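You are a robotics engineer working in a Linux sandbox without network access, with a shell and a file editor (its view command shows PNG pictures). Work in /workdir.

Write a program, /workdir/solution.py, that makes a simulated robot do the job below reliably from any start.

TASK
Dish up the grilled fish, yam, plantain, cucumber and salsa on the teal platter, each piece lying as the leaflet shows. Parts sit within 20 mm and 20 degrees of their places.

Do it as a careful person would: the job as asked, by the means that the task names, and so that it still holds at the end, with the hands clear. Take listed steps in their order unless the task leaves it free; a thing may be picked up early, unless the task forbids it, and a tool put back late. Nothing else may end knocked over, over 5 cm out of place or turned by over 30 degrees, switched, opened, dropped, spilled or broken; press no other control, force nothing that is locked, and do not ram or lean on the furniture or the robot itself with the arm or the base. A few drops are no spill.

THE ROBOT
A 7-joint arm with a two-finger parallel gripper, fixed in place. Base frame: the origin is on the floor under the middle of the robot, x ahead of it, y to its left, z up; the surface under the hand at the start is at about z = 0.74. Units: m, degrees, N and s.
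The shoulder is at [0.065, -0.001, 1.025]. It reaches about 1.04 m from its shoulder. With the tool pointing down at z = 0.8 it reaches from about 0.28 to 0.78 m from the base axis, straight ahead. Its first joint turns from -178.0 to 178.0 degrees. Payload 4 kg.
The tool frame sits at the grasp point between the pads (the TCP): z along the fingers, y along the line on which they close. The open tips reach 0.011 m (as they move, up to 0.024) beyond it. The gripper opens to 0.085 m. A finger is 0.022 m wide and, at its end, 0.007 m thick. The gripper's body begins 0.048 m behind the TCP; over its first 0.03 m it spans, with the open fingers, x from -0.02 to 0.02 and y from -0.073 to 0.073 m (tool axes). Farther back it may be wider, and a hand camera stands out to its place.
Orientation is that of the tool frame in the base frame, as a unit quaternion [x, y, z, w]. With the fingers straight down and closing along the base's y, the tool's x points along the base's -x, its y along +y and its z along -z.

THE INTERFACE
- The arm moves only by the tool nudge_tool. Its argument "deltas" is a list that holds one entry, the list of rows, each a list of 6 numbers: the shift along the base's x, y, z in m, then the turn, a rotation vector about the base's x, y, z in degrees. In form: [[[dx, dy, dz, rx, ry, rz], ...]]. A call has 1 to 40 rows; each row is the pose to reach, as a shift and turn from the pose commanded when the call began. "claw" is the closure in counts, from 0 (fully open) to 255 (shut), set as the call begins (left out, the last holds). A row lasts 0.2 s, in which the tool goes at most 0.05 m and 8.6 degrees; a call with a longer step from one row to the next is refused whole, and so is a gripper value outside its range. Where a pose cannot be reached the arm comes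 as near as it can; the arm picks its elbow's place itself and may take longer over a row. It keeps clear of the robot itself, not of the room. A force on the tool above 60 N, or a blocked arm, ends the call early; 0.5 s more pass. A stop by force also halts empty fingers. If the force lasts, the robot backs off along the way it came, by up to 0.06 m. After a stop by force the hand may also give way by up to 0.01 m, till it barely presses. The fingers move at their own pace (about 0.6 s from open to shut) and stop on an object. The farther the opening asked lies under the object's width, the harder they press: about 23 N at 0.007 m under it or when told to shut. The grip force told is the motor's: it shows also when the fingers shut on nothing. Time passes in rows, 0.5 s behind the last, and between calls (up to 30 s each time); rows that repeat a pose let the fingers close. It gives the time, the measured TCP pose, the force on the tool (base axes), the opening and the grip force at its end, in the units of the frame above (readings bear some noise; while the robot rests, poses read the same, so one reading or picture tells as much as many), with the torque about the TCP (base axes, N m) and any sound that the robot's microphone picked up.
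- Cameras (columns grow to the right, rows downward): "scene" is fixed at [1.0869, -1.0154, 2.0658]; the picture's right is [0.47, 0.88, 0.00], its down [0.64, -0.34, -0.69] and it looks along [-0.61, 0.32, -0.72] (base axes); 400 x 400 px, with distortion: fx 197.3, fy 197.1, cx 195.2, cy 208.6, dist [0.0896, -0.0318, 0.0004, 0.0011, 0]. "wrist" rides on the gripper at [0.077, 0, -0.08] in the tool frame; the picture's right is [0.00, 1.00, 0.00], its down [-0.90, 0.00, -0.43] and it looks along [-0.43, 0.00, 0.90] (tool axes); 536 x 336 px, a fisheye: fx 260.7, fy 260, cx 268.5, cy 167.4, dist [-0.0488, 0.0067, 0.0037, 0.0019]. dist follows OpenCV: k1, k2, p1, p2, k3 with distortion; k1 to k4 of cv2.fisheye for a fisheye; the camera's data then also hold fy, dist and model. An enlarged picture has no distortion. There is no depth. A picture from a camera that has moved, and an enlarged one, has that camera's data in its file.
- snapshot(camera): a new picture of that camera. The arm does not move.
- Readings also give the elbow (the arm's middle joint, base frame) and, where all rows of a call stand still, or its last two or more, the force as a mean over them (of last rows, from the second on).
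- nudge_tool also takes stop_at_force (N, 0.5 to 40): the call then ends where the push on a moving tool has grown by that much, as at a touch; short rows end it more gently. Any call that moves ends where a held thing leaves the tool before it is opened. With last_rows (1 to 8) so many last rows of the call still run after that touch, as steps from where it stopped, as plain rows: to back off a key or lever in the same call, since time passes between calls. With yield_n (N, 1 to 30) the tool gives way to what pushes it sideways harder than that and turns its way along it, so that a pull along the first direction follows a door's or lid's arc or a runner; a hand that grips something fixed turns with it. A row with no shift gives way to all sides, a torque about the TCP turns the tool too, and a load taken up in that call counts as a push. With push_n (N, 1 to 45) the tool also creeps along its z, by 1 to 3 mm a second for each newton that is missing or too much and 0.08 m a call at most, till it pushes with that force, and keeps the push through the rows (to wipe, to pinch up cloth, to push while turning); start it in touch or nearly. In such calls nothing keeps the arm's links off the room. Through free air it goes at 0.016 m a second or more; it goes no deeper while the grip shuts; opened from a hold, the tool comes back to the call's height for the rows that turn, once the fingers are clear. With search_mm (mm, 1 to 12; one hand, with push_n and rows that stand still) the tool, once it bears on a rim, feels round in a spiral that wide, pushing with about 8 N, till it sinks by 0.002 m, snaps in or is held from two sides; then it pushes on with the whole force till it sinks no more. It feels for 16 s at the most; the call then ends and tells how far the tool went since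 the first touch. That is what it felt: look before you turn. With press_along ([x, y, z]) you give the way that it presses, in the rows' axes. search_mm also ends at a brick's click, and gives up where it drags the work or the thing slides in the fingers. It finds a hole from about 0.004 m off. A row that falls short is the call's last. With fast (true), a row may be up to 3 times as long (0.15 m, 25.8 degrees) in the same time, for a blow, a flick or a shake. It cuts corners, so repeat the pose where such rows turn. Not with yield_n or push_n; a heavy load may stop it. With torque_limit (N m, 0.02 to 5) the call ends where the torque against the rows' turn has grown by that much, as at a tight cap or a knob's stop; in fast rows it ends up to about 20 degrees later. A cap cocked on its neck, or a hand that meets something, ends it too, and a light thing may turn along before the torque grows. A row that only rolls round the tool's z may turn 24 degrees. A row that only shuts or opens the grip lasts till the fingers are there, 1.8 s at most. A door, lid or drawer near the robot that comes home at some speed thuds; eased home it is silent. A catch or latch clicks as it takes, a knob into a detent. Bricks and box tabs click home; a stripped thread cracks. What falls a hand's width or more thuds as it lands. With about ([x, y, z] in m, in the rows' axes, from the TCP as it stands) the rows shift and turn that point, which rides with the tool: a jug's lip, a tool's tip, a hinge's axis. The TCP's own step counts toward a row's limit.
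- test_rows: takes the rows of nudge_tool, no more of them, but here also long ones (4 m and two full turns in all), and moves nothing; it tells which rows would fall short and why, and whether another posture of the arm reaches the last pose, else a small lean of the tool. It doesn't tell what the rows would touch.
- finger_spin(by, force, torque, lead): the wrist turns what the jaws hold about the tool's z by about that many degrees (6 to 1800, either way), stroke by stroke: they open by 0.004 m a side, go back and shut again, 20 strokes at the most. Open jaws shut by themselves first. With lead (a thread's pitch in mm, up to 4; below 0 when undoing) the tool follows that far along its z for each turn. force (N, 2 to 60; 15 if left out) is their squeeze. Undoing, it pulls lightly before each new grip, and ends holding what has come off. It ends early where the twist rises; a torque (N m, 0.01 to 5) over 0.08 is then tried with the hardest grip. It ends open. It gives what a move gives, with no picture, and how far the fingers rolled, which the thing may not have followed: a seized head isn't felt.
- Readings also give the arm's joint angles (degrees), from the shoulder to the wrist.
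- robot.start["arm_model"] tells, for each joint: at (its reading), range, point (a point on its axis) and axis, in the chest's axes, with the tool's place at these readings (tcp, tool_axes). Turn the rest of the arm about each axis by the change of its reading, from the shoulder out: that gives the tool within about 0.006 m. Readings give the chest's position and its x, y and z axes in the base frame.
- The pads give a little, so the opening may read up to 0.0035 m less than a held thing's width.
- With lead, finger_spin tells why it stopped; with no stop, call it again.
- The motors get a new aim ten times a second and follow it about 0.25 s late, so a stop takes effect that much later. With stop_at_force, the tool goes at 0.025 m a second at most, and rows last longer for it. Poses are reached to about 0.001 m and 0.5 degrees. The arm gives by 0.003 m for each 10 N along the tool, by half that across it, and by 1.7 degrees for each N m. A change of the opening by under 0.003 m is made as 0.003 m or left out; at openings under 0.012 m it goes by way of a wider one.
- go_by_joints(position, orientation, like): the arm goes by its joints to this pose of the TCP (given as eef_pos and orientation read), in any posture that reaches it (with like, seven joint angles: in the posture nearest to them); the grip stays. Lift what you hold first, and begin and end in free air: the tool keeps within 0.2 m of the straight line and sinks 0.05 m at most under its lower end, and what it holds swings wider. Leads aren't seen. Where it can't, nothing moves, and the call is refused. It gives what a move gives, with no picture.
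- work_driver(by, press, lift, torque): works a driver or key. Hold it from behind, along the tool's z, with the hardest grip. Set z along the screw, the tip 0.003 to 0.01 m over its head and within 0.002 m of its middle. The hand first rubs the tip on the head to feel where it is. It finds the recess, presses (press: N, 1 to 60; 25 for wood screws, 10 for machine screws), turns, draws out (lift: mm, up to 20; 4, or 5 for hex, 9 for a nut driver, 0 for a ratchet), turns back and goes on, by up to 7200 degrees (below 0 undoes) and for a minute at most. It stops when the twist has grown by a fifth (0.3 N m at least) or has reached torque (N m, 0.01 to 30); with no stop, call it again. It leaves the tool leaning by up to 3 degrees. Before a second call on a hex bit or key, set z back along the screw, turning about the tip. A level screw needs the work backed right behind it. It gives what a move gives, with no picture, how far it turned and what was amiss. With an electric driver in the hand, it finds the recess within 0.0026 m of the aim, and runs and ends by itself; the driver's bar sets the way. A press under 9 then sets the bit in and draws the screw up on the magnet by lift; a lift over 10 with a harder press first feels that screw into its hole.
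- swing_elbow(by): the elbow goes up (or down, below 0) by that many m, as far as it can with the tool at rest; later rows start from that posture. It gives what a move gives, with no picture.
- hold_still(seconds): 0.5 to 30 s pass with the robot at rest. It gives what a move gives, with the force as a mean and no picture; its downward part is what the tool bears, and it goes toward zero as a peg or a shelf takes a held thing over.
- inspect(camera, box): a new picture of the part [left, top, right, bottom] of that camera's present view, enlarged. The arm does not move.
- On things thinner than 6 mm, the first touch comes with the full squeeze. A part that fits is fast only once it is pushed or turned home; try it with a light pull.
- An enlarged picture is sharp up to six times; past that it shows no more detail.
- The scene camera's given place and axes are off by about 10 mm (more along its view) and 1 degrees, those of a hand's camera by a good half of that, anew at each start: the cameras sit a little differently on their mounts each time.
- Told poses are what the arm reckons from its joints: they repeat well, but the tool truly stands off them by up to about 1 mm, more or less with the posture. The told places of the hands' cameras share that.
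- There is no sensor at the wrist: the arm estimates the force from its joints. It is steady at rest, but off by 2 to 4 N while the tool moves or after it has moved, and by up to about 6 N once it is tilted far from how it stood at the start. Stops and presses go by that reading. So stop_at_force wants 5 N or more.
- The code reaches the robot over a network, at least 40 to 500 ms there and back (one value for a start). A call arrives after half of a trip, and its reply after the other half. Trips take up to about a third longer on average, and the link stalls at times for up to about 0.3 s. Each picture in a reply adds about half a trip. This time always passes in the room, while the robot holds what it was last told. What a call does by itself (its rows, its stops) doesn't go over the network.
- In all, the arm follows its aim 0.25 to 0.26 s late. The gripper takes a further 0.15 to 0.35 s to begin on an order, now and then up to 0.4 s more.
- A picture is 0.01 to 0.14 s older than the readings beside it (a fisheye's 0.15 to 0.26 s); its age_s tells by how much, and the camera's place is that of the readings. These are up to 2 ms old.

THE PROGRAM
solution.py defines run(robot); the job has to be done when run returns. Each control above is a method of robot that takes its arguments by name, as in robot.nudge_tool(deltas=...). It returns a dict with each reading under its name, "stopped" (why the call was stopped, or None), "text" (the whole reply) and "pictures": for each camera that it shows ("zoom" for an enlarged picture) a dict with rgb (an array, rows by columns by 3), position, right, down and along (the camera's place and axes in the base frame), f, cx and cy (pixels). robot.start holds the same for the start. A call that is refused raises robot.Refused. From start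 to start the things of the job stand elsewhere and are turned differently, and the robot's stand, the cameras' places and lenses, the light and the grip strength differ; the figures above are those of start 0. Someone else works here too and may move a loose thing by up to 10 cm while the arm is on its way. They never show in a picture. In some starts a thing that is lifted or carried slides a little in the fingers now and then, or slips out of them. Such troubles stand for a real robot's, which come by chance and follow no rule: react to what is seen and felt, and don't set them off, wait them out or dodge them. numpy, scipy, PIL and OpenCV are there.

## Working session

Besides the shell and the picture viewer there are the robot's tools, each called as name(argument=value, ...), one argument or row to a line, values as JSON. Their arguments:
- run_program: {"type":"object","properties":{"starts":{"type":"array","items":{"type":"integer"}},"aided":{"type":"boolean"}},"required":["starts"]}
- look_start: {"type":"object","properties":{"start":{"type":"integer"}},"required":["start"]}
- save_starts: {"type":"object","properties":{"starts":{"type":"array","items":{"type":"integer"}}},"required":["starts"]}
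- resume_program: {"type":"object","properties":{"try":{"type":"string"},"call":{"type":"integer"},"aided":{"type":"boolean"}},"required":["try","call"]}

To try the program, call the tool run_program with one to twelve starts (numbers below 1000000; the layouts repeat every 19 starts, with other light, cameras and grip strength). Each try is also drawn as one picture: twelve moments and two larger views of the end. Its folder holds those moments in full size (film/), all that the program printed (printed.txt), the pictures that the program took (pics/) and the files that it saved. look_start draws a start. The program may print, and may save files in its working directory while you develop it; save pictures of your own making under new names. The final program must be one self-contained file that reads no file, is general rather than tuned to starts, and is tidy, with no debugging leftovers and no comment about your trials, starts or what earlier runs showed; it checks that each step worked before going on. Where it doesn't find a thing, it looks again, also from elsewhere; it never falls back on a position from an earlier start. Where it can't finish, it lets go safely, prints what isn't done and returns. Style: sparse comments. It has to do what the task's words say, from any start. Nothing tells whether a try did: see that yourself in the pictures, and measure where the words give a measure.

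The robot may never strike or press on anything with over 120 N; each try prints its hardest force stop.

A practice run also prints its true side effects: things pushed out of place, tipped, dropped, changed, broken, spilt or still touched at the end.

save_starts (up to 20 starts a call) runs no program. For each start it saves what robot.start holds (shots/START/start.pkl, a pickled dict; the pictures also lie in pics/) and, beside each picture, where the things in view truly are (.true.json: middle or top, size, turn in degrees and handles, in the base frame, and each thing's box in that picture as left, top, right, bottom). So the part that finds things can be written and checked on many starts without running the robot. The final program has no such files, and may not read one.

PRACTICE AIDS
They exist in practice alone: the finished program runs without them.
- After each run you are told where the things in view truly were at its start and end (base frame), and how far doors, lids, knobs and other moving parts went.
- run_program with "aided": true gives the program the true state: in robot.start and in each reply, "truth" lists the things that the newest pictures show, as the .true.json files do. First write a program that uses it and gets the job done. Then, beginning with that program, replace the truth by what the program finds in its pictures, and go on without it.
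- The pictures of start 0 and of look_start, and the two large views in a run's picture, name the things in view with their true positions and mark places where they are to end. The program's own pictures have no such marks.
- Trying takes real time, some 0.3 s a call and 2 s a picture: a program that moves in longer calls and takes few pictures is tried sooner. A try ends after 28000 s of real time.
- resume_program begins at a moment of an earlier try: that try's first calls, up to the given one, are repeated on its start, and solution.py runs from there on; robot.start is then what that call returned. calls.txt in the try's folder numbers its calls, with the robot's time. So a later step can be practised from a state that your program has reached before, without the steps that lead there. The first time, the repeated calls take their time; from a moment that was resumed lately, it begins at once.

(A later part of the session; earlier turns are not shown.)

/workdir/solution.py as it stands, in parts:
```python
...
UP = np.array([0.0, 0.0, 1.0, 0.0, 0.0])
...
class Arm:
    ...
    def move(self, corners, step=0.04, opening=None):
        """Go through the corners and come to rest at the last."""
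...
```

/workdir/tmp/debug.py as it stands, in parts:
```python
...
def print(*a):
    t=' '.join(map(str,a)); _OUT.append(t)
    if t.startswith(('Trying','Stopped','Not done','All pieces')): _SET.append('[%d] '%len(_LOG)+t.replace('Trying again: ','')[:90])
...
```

run_program(
  starts=[18,0],
  aided=true,
)

```text
start 18: the program ran to its end; ended at 436 s after 289 calls; force stops 0; side effects: none; picture: runs/036_start18/film.png
truly, at the start (base frame, m): teal platter middle [0.492, 0.334, 0.749], turned -131.0 degrees; grilled fish middle [0.816, 0.172, 0.755], turned -44.0 degrees; grilled fish middle [0.76, 0.114, 0.755], turned -44.0 degrees; yam slice middle [0.403, 0.746, 0.749], turned -148.0 degrees; yam slice middle [0.429, 0.588, 0.753], turned -89.0 degrees; yam slice middle [0.283, 0.611, 0.753], turned -45.0 degrees; yam slice middle [0.219, 0.68, 0.749], turned 70.0 degrees; plantain slice middle [0.219, 0.571, 0.752], turned 45.0 degrees; plantain slice middle [0.288, 0.508, 0.752], turned 107.0 degrees; plantain slice middle [0.229, 0.372, 0.748], turned 144.0 degrees; plantain slice middle [0.186, 0.507, 0.752], turned -45.0 degrees; plantain slice middle [0.274, 0.425, 0.752], turned 8.0 degrees; salsa pot middle [0.645, 0.098, 0.765], turned 81.0 degrees; white tray middle [0.289, 0.553, 0.746], turned -45.0 degrees
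truly, at the end (base frame, m): teal platter middle [0.492, 0.334, 0.749], turned -131.0 degrees; grilled fish middle [0.807, 0.16, 0.755], turned -36.0 degrees; grilled fish middle [0.755, 0.096, 0.755], turned -48.0 degrees; cucumber slice middle [0.747, 0.025, 0.752], turned -44.0 degrees; cucumber slice middle [0.704, -0.02, 0.752], turned -44.0 degrees; salsa pot middle [0.645, 0.098, 0.765], turned 81.0 degrees; red tray middle [0.744, 0.095, 0.746], turned -44.0 degrees; orange napkin middle [1.053, 0.24, 0.759], its own corners [[1.072, 0.309, 0.758], [1.181, 0.246, 0.761], [1.123, 0.141, 0.741], [0.924, 0.26, 0.741]], 38% lying open; fish platter leaflet middle [0.713, 0.565, 0.873], turned -44.0 degrees

start 0: the program ran to its end; ended at 378 s after 268 calls; force stops 0; side effects: none; picture: runs/036_start0/film.png
truly, at the start (base frame, m): teal platter middle [0.437, 0.373, 0.749], turned -46.0 degrees; grilled fish middle [0.754, 0.236, 0.755], turned -45.0 degrees; grilled fish middle [0.697, 0.179, 0.755], turned -45.0 degrees; yam slice middle [0.287, 0.7, 0.753], turned 42.0 degrees; yam slice middle [0.351, 0.663, 0.753], turned -137.0 degrees; yam slice middle [0.315, 0.865, 0.749], turned -11.0 degrees; plantain slice middle [0.148, 0.642, 0.752], turned 45.0 degrees; plantain slice middle [0.192, 0.598, 0.752], turned 45.0 degrees; plantain slice middle [0.236, 0.554, 0.752], turned 45.0 degrees; plantain slice middle [0.091, 0.573, 0.752], turned -101.0 degrees; plantain slice middle [0.172, 0.521, 0.752], turned -45.0 degrees; cucumber slice middle [0.638, 0.048, 0.752], turned -45.0 degrees; salsa pot middle [0.576, 0.109, 0.765], turned -104.0 degrees; white tray middle [0.218, 0.624, 0.746], turned -45.0 degrees
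truly, at the end (base frame, m): teal platter middle [0.437, 0.373, 0.749], turned -46.0 degrees; grilled fish middle [0.764, 0.242, 0.755], turned -54.0 degrees; grilled fish middle [0.709, 0.189, 0.755], turned -38.0 degrees; plantain slice middle [0.091, 0.573, 0.752], turned -101.0 degrees; plantain slice middle [0.172, 0.521, 0.752], turned -45.0 degrees; cucumber slice middle [0.678, 0.106, 0.752], turned 139.0 degrees; cucumber slice middle [0.644, 0.054, 0.752], turned -46.0 degrees; salsa pot middle [0.582, 0.116, 0.765], turned -105.0 degrees; red tray middle [0.688, 0.167, 0.746], turned -46.0 degrees; orange napkin middle [0.983, 0.31, 0.759], its own corners [[1.001, 0.379, 0.758], [1.11, 0.317, 0.761], [1.053, 0.212, 0.741], [0.854, 0.33, 0.741]], 38% lying open; fish platter leaflet middle [0.691, 0.586, 0.873], turned -38.0 degrees
```

```bash
cd /workdir; paste runs/036_start18/out.txt runs/036_start0/out.txt
```

```text
lean 6	lean 0
53.0/53.0 > 54.4@3.2 z7.1/6.3 53.0@0.0 -0,-1,-30 T0	53.1/53.1 > 54.8@2.7 z7.5/5.8 53.1@0.1 0,0,-30 T0
54.7/54.7 > 54.7@0.3 z-0.5/-2.2 54.7@0.0 0,0,-30 T0	54.4/54.4 > 55.6@3.1 z3.2/1.6 54.4@0.0 -1,8,-30 T0
52.0/52.0 > 53.7@4.0 z9.4/7.2 52.4@0.1 -1,-4,-30 T0	52.7/52.7 > 54.8@4.5 z9.4/5.4 55.6@0.1 -0,-1,-30 T0
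54.4/54.4 > 54.7@0.2 z4.5/3.3 54.4@0.0 1,2,-30 T0	53.6/53.6 > 54.0@0.5 z0.5/-0.7 54.0@0.6 -1,-1,2 T16
52.7/52.7 > 54.1@3.6 z9.9/7.2 52.7@0.1 -1,-3,-30 T0	53.1/53.1 > 54.4@2.9 z5.8/3.3 53.1@0.0 -0,4,-30 T0
52.7/52.7 > 54.1@3.4 z8.8/6.9 52.7@0.0 0,-4,-30 T0	53.6/53.6 > 55.2@3.6 z8.3/5.4 53.6@0.1 -1,-1,-30 T0
54.1/56.8 > 56.8@0.4 z1.7/0.1 56.8@0.0 1,-1,-30 T0	53.6/53.6 > 54.8@4.2 z4.1/3.2 53.6@0.0 -2,5,-30 T0
52.7/52.7 > 54.1@4.0 z9.3/6.7 52.7@0.0 -0,-4,-30 T0	52.7/52.7 > 54.8@4.1 z9.1/5.7 0.0@0.0 2,1,-30 T0
53.0/53.0 > 54.1@3.3 z8.2/7.1 53.0@0.1 -0,-2,-30 T0	52.7/52.7 > 52.7@0.2 z-0.5/-0.8 52.7@0.0 -0,2,-30 T0
52.0/52.0 > 53.0@3.8 z8.7/7.9 52.0@0.0 0,-4,-30 T0	52.5/55.2 > 55.2@0.2 z0.3/-0.3 55.2@0.0 -1,1,-30 T0
lean 30	lean 12
54.1/54.1 > 54.4@0.3 z1.4/1.9 54.1@0.0 -1,1,-30 T0	54.4/54.4 > 54.4@0.7 z1.5/-0.1 54.4@0.1 1,1,-30 T0
53.0/53.0 > 54.4@4.7 z10.8/5.6 53.0@0.0 -1,4,-30 T0	53.6/53.6 > 53.6@0.1 z-0.8/-0.4 53.6@0.1 -0,4,-30 T0
52.7/52.7 > 53.0@1.8 z3.4/5.1 52.7@0.1 -1,4,-30 T0	52.7/52.7 > 54.0@2.5 z7.5/6.2 52.7@0.1 0,-1,-30 T0
54.1/56.8 > 56.8@0.0 z0.0/-0.8 56.8@0.0 -0,-1,-30 T0	53.6/53.6 > 55.2@2.9 z5.9/4.8 53.6@0.1 -1,-1,-30 T0
52.7/52.7 > 52.7@0.0 z0.4/-0.9 52.7@0.1 0,5,-30 T0	52.7/52.7 > 54.4@3.2 z5.4/5.2 52.7@0.1 0,0,-30 T0
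53.0/53.0 > 54.1@3.4 z8.5/7.1 53.0@0.1 -0,-4,-30 T0	52.7/52.7 > 53.1@1.0 z0.1/-1.7 53.1@0.1 -0,6,-30 T0
52.0/52.0 > 53.0@3.1 z9.6/8.2 52.0@0.1 -0,-3,-30 T0	52.1/52.1 > 53.6@3.1 z9.3/6.0 52.1@0.1 -1,-2,-30 T0
53.0/53.0 > 54.1@3.0 z7.9/7.1 53.0@0.1 -0,-3,-30 T0	52.5/52.5 > 54.0@2.7 z7.7/6.1 52.5@0.1 -1,-2,-30 T0
52.4/52.4 > 53.0@2.9 z7.7/7.8 52.4@0.0 -0,-3,-30 T0	52.1/52.1 > 54.0@3.4 z10.0/5.8 52.1@0.1 1,-1,-30 T0
52.4/52.4 > 52.4@0.3 z-0.8/0.7 52.4@0.1 -1,4,-30 T0	53.1/53.1 > 54.8@3.6 z5.8/5.2 53.1@0.1 1,0,-30 T0
```

```bash
cd /workdir; cat > tmp/exp.py <<'EOF'
def run(robot):
    import pickle
    rng=np.random.default_rng(1); arm=Arm(robot); D=[]
    def go(c,n=1):
        t=arm.reading['time']; arm.reading=r=robot.nudge_tool(deltas=[[[0.0]*6]*n],claw=int(c)); return r['gripper_width']*1e3
    h=arm.pose
    for i in range(60):
        go((0,255,int(rng.integers(120,240)))[i%3]); s=int(rng.integers(45,62)); a=go(s); c=int(rng.integers(91,96)); dry=[]; st=[a]
        while len(dry)<2 or dry[-2]-dry[-1]<.5:
            dry.append(go(c)); st.append(go(s)); c+=1
        c-=1; rep=[]
        for j in range(3):
            if j==1: arm.move([h+.035*UP*(i%2)],.01)
            rep.append(go(c)); st.append(go(s))
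        far=[]
        for cc in (c-16,c-15): far.append(go(cc)); go(s)
        D.append((i%3,s,c,dry,rep,st,far))
    pickle.dump(D,open('D.pkl','wb'))
EOF
cat src/[a-z]_*.py tmp/exp.py > solution.py; python -c "import solution"; rm -rf __pycache__
```

```text
(no output)
```

run_program(
  starts=[18],
  aided=true,
)

```text
start 18: the program ran to its end; ended at 1573 s after 1184 calls; force stops 0; side effects: none; picture: runs/037_start18/film.png
truly, at the start (base frame, m): teal platter middle [0.492, 0.334, 0.749], turned -131.0 degrees; grilled fish middle [0.816, 0.172, 0.755], turned -44.0 degrees; grilled fish middle [0.76, 0.114, 0.755], turned -44.0 degrees; yam slice middle [0.403, 0.746, 0.749], turned -148.0 degrees; yam slice middle [0.429, 0.588, 0.753], turned -89.0 degrees; yam slice middle [0.283, 0.611, 0.753], turned -45.0 degrees; yam slice middle [0.219, 0.68, 0.749], turned 70.0 degrees; plantain slice middle [0.219, 0.571, 0.752], turned 45.0 degrees; plantain slice middle [0.288, 0.508, 0.752], turned 107.0 degrees; plantain slice middle [0.229, 0.372, 0.748], turned 144.0 degrees; plantain slice middle [0.186, 0.507, 0.752], turned -45.0 degrees; plantain slice middle [0.274, 0.425, 0.752], turned 8.0 degrees; salsa pot middle [0.645, 0.098, 0.765], turned 81.0 degrees; white tray middle [0.289, 0.553, 0.746], turned -45.0 degrees
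truly, at the end (base frame, m): teal platter middle [0.492, 0.334, 0.749], turned -131.0 degrees; grilled fish middle [0.816, 0.172, 0.755], turned -44.0 degrees; grilled fish middle [0.76, 0.114, 0.755], turned -44.0 degrees; yam slice middle [0.403, 0.746, 0.749], turned -148.0 degrees; yam slice middle [0.283, 0.611, 0.753], turned -45.0 degrees; yam slice middle [0.219, 0.68, 0.749], turned 70.0 degrees; plantain slice middle [0.219, 0.571, 0.752], turned 45.0 degrees; plantain slice middle [0.288, 0.508, 0.752], turned 107.0 degrees; plantain slice middle [0.229, 0.372, 0.748], turned 144.0 degrees; plantain slice middle [0.186, 0.507, 0.752], turned -45.0 degrees; plantain slice middle [0.274, 0.425, 0.752], turned 8.0 degrees; salsa pot middle [0.645, 0.098, 0.765], turned 81.0 degrees; white tray middle [0.289, 0.553, 0.746], turned -45.0 degrees
```

```bash
cd /workdir; python - <<'EOF'
import pickle
D=pickle.load(open('runs/037_start18/D.pkl','rb'))
f=lambda L:' '.join('%.1f'%x for x in L)
for k,s,c,dry,rep,st,far in sorted(D,key=lambda d:(d[0],d[2])):
    ask=85*(1-c/255)
    print(k,s,c,f([x-ask for x in dry[-2:]]),'|',f([x-ask for x in rep]),'|',f([x-ask-5 for x in far]),'|',f(sorted(set(st))),'FLIP'*(max(rep)-dry[-1]>.5))
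EOF
```

```text
0 53 95 0.8 -0.3 | -0.3 -0.3 -0.3 | 0.9 -0.2 | 67.3 
0 59 95 0.8 -0.3 | -0.3 -0.3 -0.3 | 0.9 -0.2 | 65.3 
0 47 95 0.8 -0.3 | -0.3 -0.3 -0.3 | 0.9 -0.2 | 69.4 
0 53 95 0.8 -0.6 | -0.6 0.8 0.8 | 0.5 0.5 | 68.0 FLIP
0 46 95 0.8 -0.3 | -0.3 -0.3 -0.3 | 0.9 -0.2 | 70.0 
0 48 95 0.8 -0.3 | -0.3 -0.6 -0.6 | 0.5 0.5 | 69.4 
0 50 95 1.1 -0.3 | -0.3 -0.3 -0.3 | 0.9 0.2 | 68.3 
0 57 95 0.8 -0.3 | -0.3 -0.3 -0.3 | 0.9 -0.2 | 66.0 
0 48 96 1.1 -0.3 | -0.3 -0.3 -0.3 | 0.8 0.1 | 68.7 
0 46 96 1.1 -0.3 | -0.3 -0.3 -0.3 | 0.8 0.1 | 70.0 
0 49 96 1.1 -0.3 | -0.3 -0.3 -0.3 | 0.8 -0.5 | 68.7 
0 52 96 1.1 -0.3 | -0.3 -0.3 -0.3 | 0.8 0.1 | 68.0 
0 60 96 1.1 -0.3 | -0.3 -0.3 -0.3 | 0.8 0.1 | 64.9 
0 49 96 1.1 -0.3 | -0.3 -0.3 -0.3 | 0.8 0.1 | 68.7 
0 45 98 0.7 -0.3 | -0.3 -0.3 -0.3 | 0.8 -0.2 | 70.0 
0 45 98 0.7 0.1 | 0.1 0.1 0.1 | 1.2 -0.2 | 70.4 
0 58 98 0.7 0.1 | 0.1 0.1 0.1 | 1.2 -0.2 | 66.3 
0 59 98 0.7 0.1 | 0.1 0.1 0.1 | 1.2 -0.2 | 65.3 
0 52 98 0.7 -0.3 | -0.3 -0.3 -0.3 | 0.8 0.8 | 68.0 
0 58 98 0.7 -0.3 | -0.3 -0.3 -0.3 | 0.8 -0.2 | 66.0 
1 47 92 0.8 -0.2 | -0.2 -0.2 -0.2 | 0.5 -0.1 | 69.4 
1 45 93 0.7 0.1 | 0.1 0.1 0.1 | 0.8 -0.2 | 70.0 
1 61 93 0.7 -0.3 | -0.3 -0.3 -0.3 | 0.5 0.5 | 64.9 
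1 61 93 0.7 -0.3 | -0.3 -0.3 -0.3 | 0.5 -0.2 | 64.9 
1 59 95 1.1 -0.3 | -0.3 -0.3 -0.3 | 0.9 0.2 | 65.3 
1 58 95 1.1 -0.3 | -0.3 -0.3 -0.3 | 0.9 -0.2 | 66.0 66.3 
1 61 95 0.8 -0.3 | -0.3 -0.3 -0.3 | 0.9 -0.2 | 65.3 
1 54 95 1.1 -0.3 | -0.3 -0.3 -0.3 | 0.9 0.2 | 67.3 
1 60 95 0.8 -0.3 | -0.3 -0.3 -0.3 | 0.9 -0.2 | 65.3 
1 45 96 1.1 -0.3 | -0.3 -0.3 -0.3 | 0.8 0.1 | 70.0 
1 50 96 1.1 -0.3 | -0.3 -0.3 -0.3 | 0.8 0.1 | 68.7 
1 59 96 1.1 -0.3 | -0.3 -0.3 -0.3 | 0.8 0.1 | 66.0 
1 61 96 1.1 -0.3 | -0.3 -0.3 -0.3 | 0.8 0.1 | 64.9 
1 59 96 1.1 -0.3 | -0.3 -0.3 -0.3 | 0.8 0.1 | 66.0 
1 59 97 1.0 0.0 | 0.0 0.0 0.0 | 1.1 -0.2 | 65.6 
1 58 98 0.7 -0.3 | -0.3 -0.3 -0.3 | 0.8 -0.2 | 66.0 
1 48 98 0.7 -0.3 | -0.3 -0.3 -0.3 | 0.8 -0.2 | 69.4 
1 49 98 0.7 -0.3 | -0.3 -0.3 -0.3 | 0.8 -0.2 | 69.4 
1 52 99 0.7 -0.0 | -0.0 -0.0 -0.0 | 1.1 -0.2 | 68.0 
1 55 99 1.0 -0.0 | -0.0 -0.0 -0.0 | 1.1 -0.2 | 66.6 67.3 
2 53 93 0.7 0.1 | 0.1 0.1 0.1 | 0.8 -0.2 | 68.0 
2 61 95 0.8 -0.3 | -0.3 -0.3 -0.3 | 0.9 -0.2 | 65.3 
2 55 95 0.8 -0.3 | -0.3 -0.3 -0.3 | 0.9 -0.2 | 67.3 
2 50 95 1.1 -0.3 | -0.3 -0.3 -0.3 | 0.9 -0.2 | 68.0 68.3 
2 47 95 0.8 -0.3 | -0.3 -0.3 -0.3 | 0.9 -0.2 | 70.0 
2 59 95 0.8 -0.3 | -0.3 -0.3 -0.3 | 0.9 -0.2 | 66.0 
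2 48 95 1.1 -0.3 | -0.3 -0.3 -0.3 | 0.9 0.2 | 69.4 
2 45 95 0.8 -0.3 | -0.3 -0.3 -0.3 | 0.9 -0.2 | 70.0 
2 59 95 0.8 -0.3 | -0.3 -0.3 -0.3 | 0.9 -0.2 | 65.3 
2 57 95 0.8 -0.3 | -0.3 -0.3 -0.3 | 0.9 -0.2 | 66.0 
2 51 96 1.1 -0.3 | -0.3 -0.3 -0.3 | 0.8 0.1 | 68.0 
2 49 96 1.1 -0.3 | -0.3 -0.3 -0.3 | 0.8 0.1 | 68.7 
2 49 96 1.1 -0.3 | -0.3 -0.3 -0.3 | 0.8 0.1 | 68.7 
2 46 96 1.1 -0.3 | -0.3 -0.3 -0.3 | 0.8 0.1 | 70.0 
2 45 96 1.1 -0.3 | -0.3 -0.3 -0.3 | 0.8 0.1 | 70.0 
2 46 96 1.1 -0.3 | -0.3 -0.3 -0.3 | 0.8 0.1 | 70.0 
2 58 97 0.3 -0.3 | -0.3 0.3 0.3 | 0.8 -0.6 | 66.3 FLIP
2 59 97 0.3 -0.3 | -0.3 -0.3 -0.3 | 0.8 -0.6 | 65.3 65.6 
2 54 98 0.7 -0.3 | -0.3 -0.3 -0.3 | 0.8 0.8 | 67.3 
2 50 99 0.7 -0.0 | -0.0 -0.0 -0.0 | 1.1 -0.2 | 68.7 
```

```bash
cd /workdir; ls; ls src tmp; cat src/a_model.py src/e_arm.py
```

```text
pics
runs
shots
solution.py
src
start0
tmp
src:
a_model.py
b_vision.py
c_table.py
d_plan.py
e_arm.py
f_job.py

tmp:
build.sh
c.py
cal0.py
cal1.py
cals.pkl
cals7.pkl
collect.py
core.py
data.py
debug.py
det.py
dish.py
exp.py
exp_head.py
g.py
g2.py
h.py
h2.py
held.sh
ims.pkl
l.png
leaf.py
lf.py
lfall.py
lib.py
m.py
med.png
ov.py
p1.py
p2.py
rows.pkl
s.png
show.py
shp.py
sol.py
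t.py
tune.py
v0.py
vw.py
w0.png
w1.png
w1.py
w2.py
z.png
"""Dish up fish, salsa, cucumber, plantain and yam on the teal platter as the leaflet shows.

Lengths are in m and angles in degrees. A pose on the table is (x, y, yaw).
"""
from collections import Counter
from contextlib import suppress
from dataclasses import dataclass, field, replace
from itertools import product, takewhile

import cv2
import numpy as np
from scipy.optimize import least_squares
from scipy.spatial.transform import Rotation

TABLE_Z = 0.74
RING = (0.1115, 0.0)
RING_RADIUS, POT_RIM_RADIUS = 0.0305, 0.0275

# The leaflet's steps, in the platter's frame: x toward the ring. A fish's x runs from head to tail.
RECIPE = (
    [("fish", (-0.061, y, 0.0)) for y in (0.0385, -0.0385)]
    + [("salsa", (*RING, 0.0))]
    + [("cucumber", (0.066, y, 0.0)) for y in (0.047, -0.047)]
    + [("plantain", (x, -0.095, 52.0)) for x in (-0.118, -0.059, 0.0, 0.059, 0.118)]
    + [("yam", (x, 0.0945, 0.0)) for x in (-0.1065, -0.0355, 0.0355, 0.1065)]
)
NEEDED = Counter(kind for kind, _ in RECIPE)


def wrap(angle, period=360.0):
    return (angle + period / 2) % period - period / 2


def unit(angle):
    return np.stack([np.cos(np.radians(angle)), np.sin(np.radians(angle))], -1)


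def turned(points, yaw):
    c, s = unit(yaw)
    return np.asarray(points, float) @ np.array([[c, s], [-s, c]])


def to_world(pose, points):
    return turned(points, pose[2]) + pose[:2]


def to_local(pose, points):
    return turned(np.asarray(points) - pose[:2], -pose[2])


def at_height(points, z):
    points = np.asarray(points, float)
    return np.concatenate([points, np.broadcast_to(z, points.shape[:-1])[..., None]], -1)


def resampled(corners, spacing):
    loop = np.vstack([corners, corners[:1]])
    along = np.r_[0, np.cumsum(np.linalg.norm(np.diff(loop, axis=0), axis=1))]
    stops = np.linspace(0, along[-1], 4 * int(along[-1] / spacing / 4), endpoint=False)
    return np.c_[np.interp(stops, along, loop[:, 0]), np.interp(stops, along, loop[:, 1])]


def oval(length, width):
    return resampled(unit(np.arange(0, 360, 3)) * [length / 2, width / 2], 0.003)


def rounded_box(length, width, radius):
    arcs = [np.sign(unit(a + 45)) * [length / 2 - radius, width / 2 - radius]
            + radius * unit(np.arange(a, a + 91, 10)) for a in (0, 90, 180, 270)]
    return resampled(np.vstack(arcs), 0.006)


def fish_outline():
    x = [87.5, 79, 66, 56, 46, 34, 20, 3, -17, -35, -52, -66, -78, -84, -87.5]
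    y = [19.5, 18, 11.5, 7.5, 9.5, 15.5, 22, 26.5, 28.5, 27.5, 24, 18.5, 11, 5.5, 0]
    side = np.c_[x, y] / 1000
    return resampled(np.vstack([side, side[-2::-1] * [1, -1], [[0.083, 0]]]), 0.004)


def normals(outline):
    tangent = np.roll(outline, -1, 0) - np.roll(outline, 1, 0)
    return tangent[:, ::-1] * [1, -1] / np.linalg.norm(tangent, axis=1, keepdims=True)


@dataclass
class Shape:
    outline: np.ndarray
    height: float
    edge_z: float          # height of the outline that the camera sees
    period: float          # turn after which it looks the same; 0 if round
    floor: float = 0.0     # dishes: height of the floor
    wall: float = 0.0      # dishes: how far the wall slopes inward
    least: float = 0.0     # food: the edge score that it takes to believe in a new piece
    width: float = 0.0     # food: between the pads
    squeeze: float = 0.0035  # food: how far under that width the fingers are sent
    grip_x: float = 0.0
    tip_z: float = 0.004   # food: height of the fingertips in the grip


FOOD = {
    "fish": Shape(fish_outline(), 0.023, 0.010, 360, least=0.55, width=0.056, grip_x=-0.015),
    "salsa": Shape(oval(0.058, 0.058), 0.042, 0.0405, 0, least=0.48, width=0.0575, tip_z=0.019),
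    "cucumber": Shape(oval(0.034, 0.034), 0.016, 0.016, 0, least=0.55, width=0.034, squeeze=0.0027),
    "plantain": Shape(oval(0.052, 0.029), 0.017, 0.016, 180, least=0.55, width=0.029),
    "yam": Shape(oval(0.046, 0.046), 0.018, 0.017, 0, least=0.48, width=0.046),
}
DISHES = {
    "platter": Shape(rounded_box(0.358, 0.268, 0.042), 0.018, 0.016, 180, floor=0.006, wall=0.009),
    "white tray": Shape(rounded_box(0.225, 0.310, 0.018), 0.013, 0.012, 180, floor=0.004),
    "red tray": Shape(rounded_box(0.225, 0.310, 0.018), 0.013, 0.012, 180, floor=0.004),
}
SHAPES = {**FOOD, **DISHES}

# The leaflet stands on its front edge, which gives its pose, and leans back toward +y.
LEAFLET_HALF, LEAFLET_DEPTH, LEAFLET_HEIGHT, LEAFLET_SLOPE = 0.21, 0.193, 0.265, 1.8


def inside(outline, point):
    """Distance of the point from the outline, positive within."""
    return cv2.pointPolygonTest(outline.astype(np.float32), tuple(map(float, point)), True)



# ---------------------------------------------------------------- moving

class Setback(Exception):
    """A step didn't work."""


def eased(start, corners, step):
    """Poses that ease from corner to corner, and the number of the corner that each leads to."""
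    poses, legs = [], []
    for leg, corner in enumerate(corners):
        steps = steps_between(start, corner, step, 170 * step)
        if steps > 0.05 or leg == 0:
            count = int(np.ceil(steps)) + 2
            shares = np.cumsum(np.minimum(np.minimum(np.arange(count) + 1, count - np.arange(count)), 3))
            poses += [start + (corner - start) * share / shares[-1] for share in shares] + [corner]
            legs += [leg] * (count + 1)
            start = corner
    return poses + [corners[-1]], legs + [len(corners) - 1]


class Arm:
    def __init__(self, robot):
        self.robot = robot
        self.reading = robot.start
        self.commanded = self.at
        self.heading = azimuth(self.at) + self.reading["joint angles"][6]
        self.heading = self.pose[3]

    @property
    def at(self):
        return np.array(self.reading["eef_pos"])

    @property
    def opening(self):
        return self.reading["gripper_width"]

    @property
    def gripping(self):
        return self.reading["gripper_force"] > 1.2

    @property
    def pose(self):
        x, y, z = Rotation.from_quat(self.reading["orientation"]).as_matrix().T
        heading = np.degrees(np.arctan2(y[0], -y[1]))
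        return np.r_[self.at, self.heading + wrap(heading - self.heading), np.degrees(np.arctan2(x[2], -z[2]))]

    def send(self, poses, **options):
        """One call through these poses; tells whether it ran to its end."""
        back = Rotation.from_quat(self.reading["orientation"]).inv()
        rows = [[*(pose[:3] - self.commanded), *(Rotation.from_matrix(hand_axes(pose)) * back).as_rotvec(degrees=True)]
                for pose in poses]
        self.reading = self.robot.nudge_tool(deltas=[np.round(rows, 5).tolist()], **options)
        self.heading = self.pose[3]
        arrived = not self.reading["stopped"] and np.linalg.norm(self.at - poses[-1][:3]) < 0.006
        self.commanded = 0.7 * poses[-1][:3] + 0.3 * self.at if arrived else self.at
        return arrived

    def move(self, corners, step=0.04, opening=None):
        """Go through the corners and come to rest at the last."""
        options = {} if opening is None else {"claw": claw_for(opening)}
        shortfalls = 0
        while True:
            poses, legs = eased(self.pose, corners, step)
            count = min(sum(1 for _ in takewhile(lambda pose: abs(pose[3] - self.heading) < 160, poses)), 40)
            if self.send(poses[:count], **options):
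                if count == len(poses):
                    return
            elif self.reading["stopped"] or shortfalls == 3:
                raise Setback(f"the arm stopped short ({self.reading['stopped'] or 'out of reach'})")
            else:
                shortfalls += 1
                count = 1 + np.argmin([steps_between(self.pose, pose, 0.04, 7) for pose in poses[:count]])
                self.reading = self.robot.swing_elbow(by=0.2)
            corners = corners[legs[count - 1]:]

    def lower(self, goal, allowance):
        """Go gently down to the goal; tells whether nothing was in the way before the last allowance."""
        met = np.inf
        for _ in range(3):
            start = np.r_[self.at, goal[3:]]
            self.send(np.linspace(start, goal, min(int((start[2] - goal[2]) / 0.0035) + 3, 40))[1:], stop_at_force=6)
            left = self.at[2] - goal[2]
            if left < allowance or abs(left - met) < 0.002:
                break
            met = left
            self.move([self.pose + 0.005 * UP])
        return left < allowance

    def set_fingers(self, opening):
        self.reading = self.robot.nudge_tool(deltas=[[[0.0] * 6] * 2], claw=claw_for(opening))

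    def grip(self, opening):
        """Close to this opening, and farther only while nothing is felt; tells whether a piece is held."""
        for more in (0, 0.0033, 0.0066):
            self.set_fingers(opening - more)
            if self.reading["gripper_force"] > 2.0:
                return True
        return False


def claw_for(opening):
    return int(np.clip(round(255 * (1 - opening / OPEN)), 0, 255))
```

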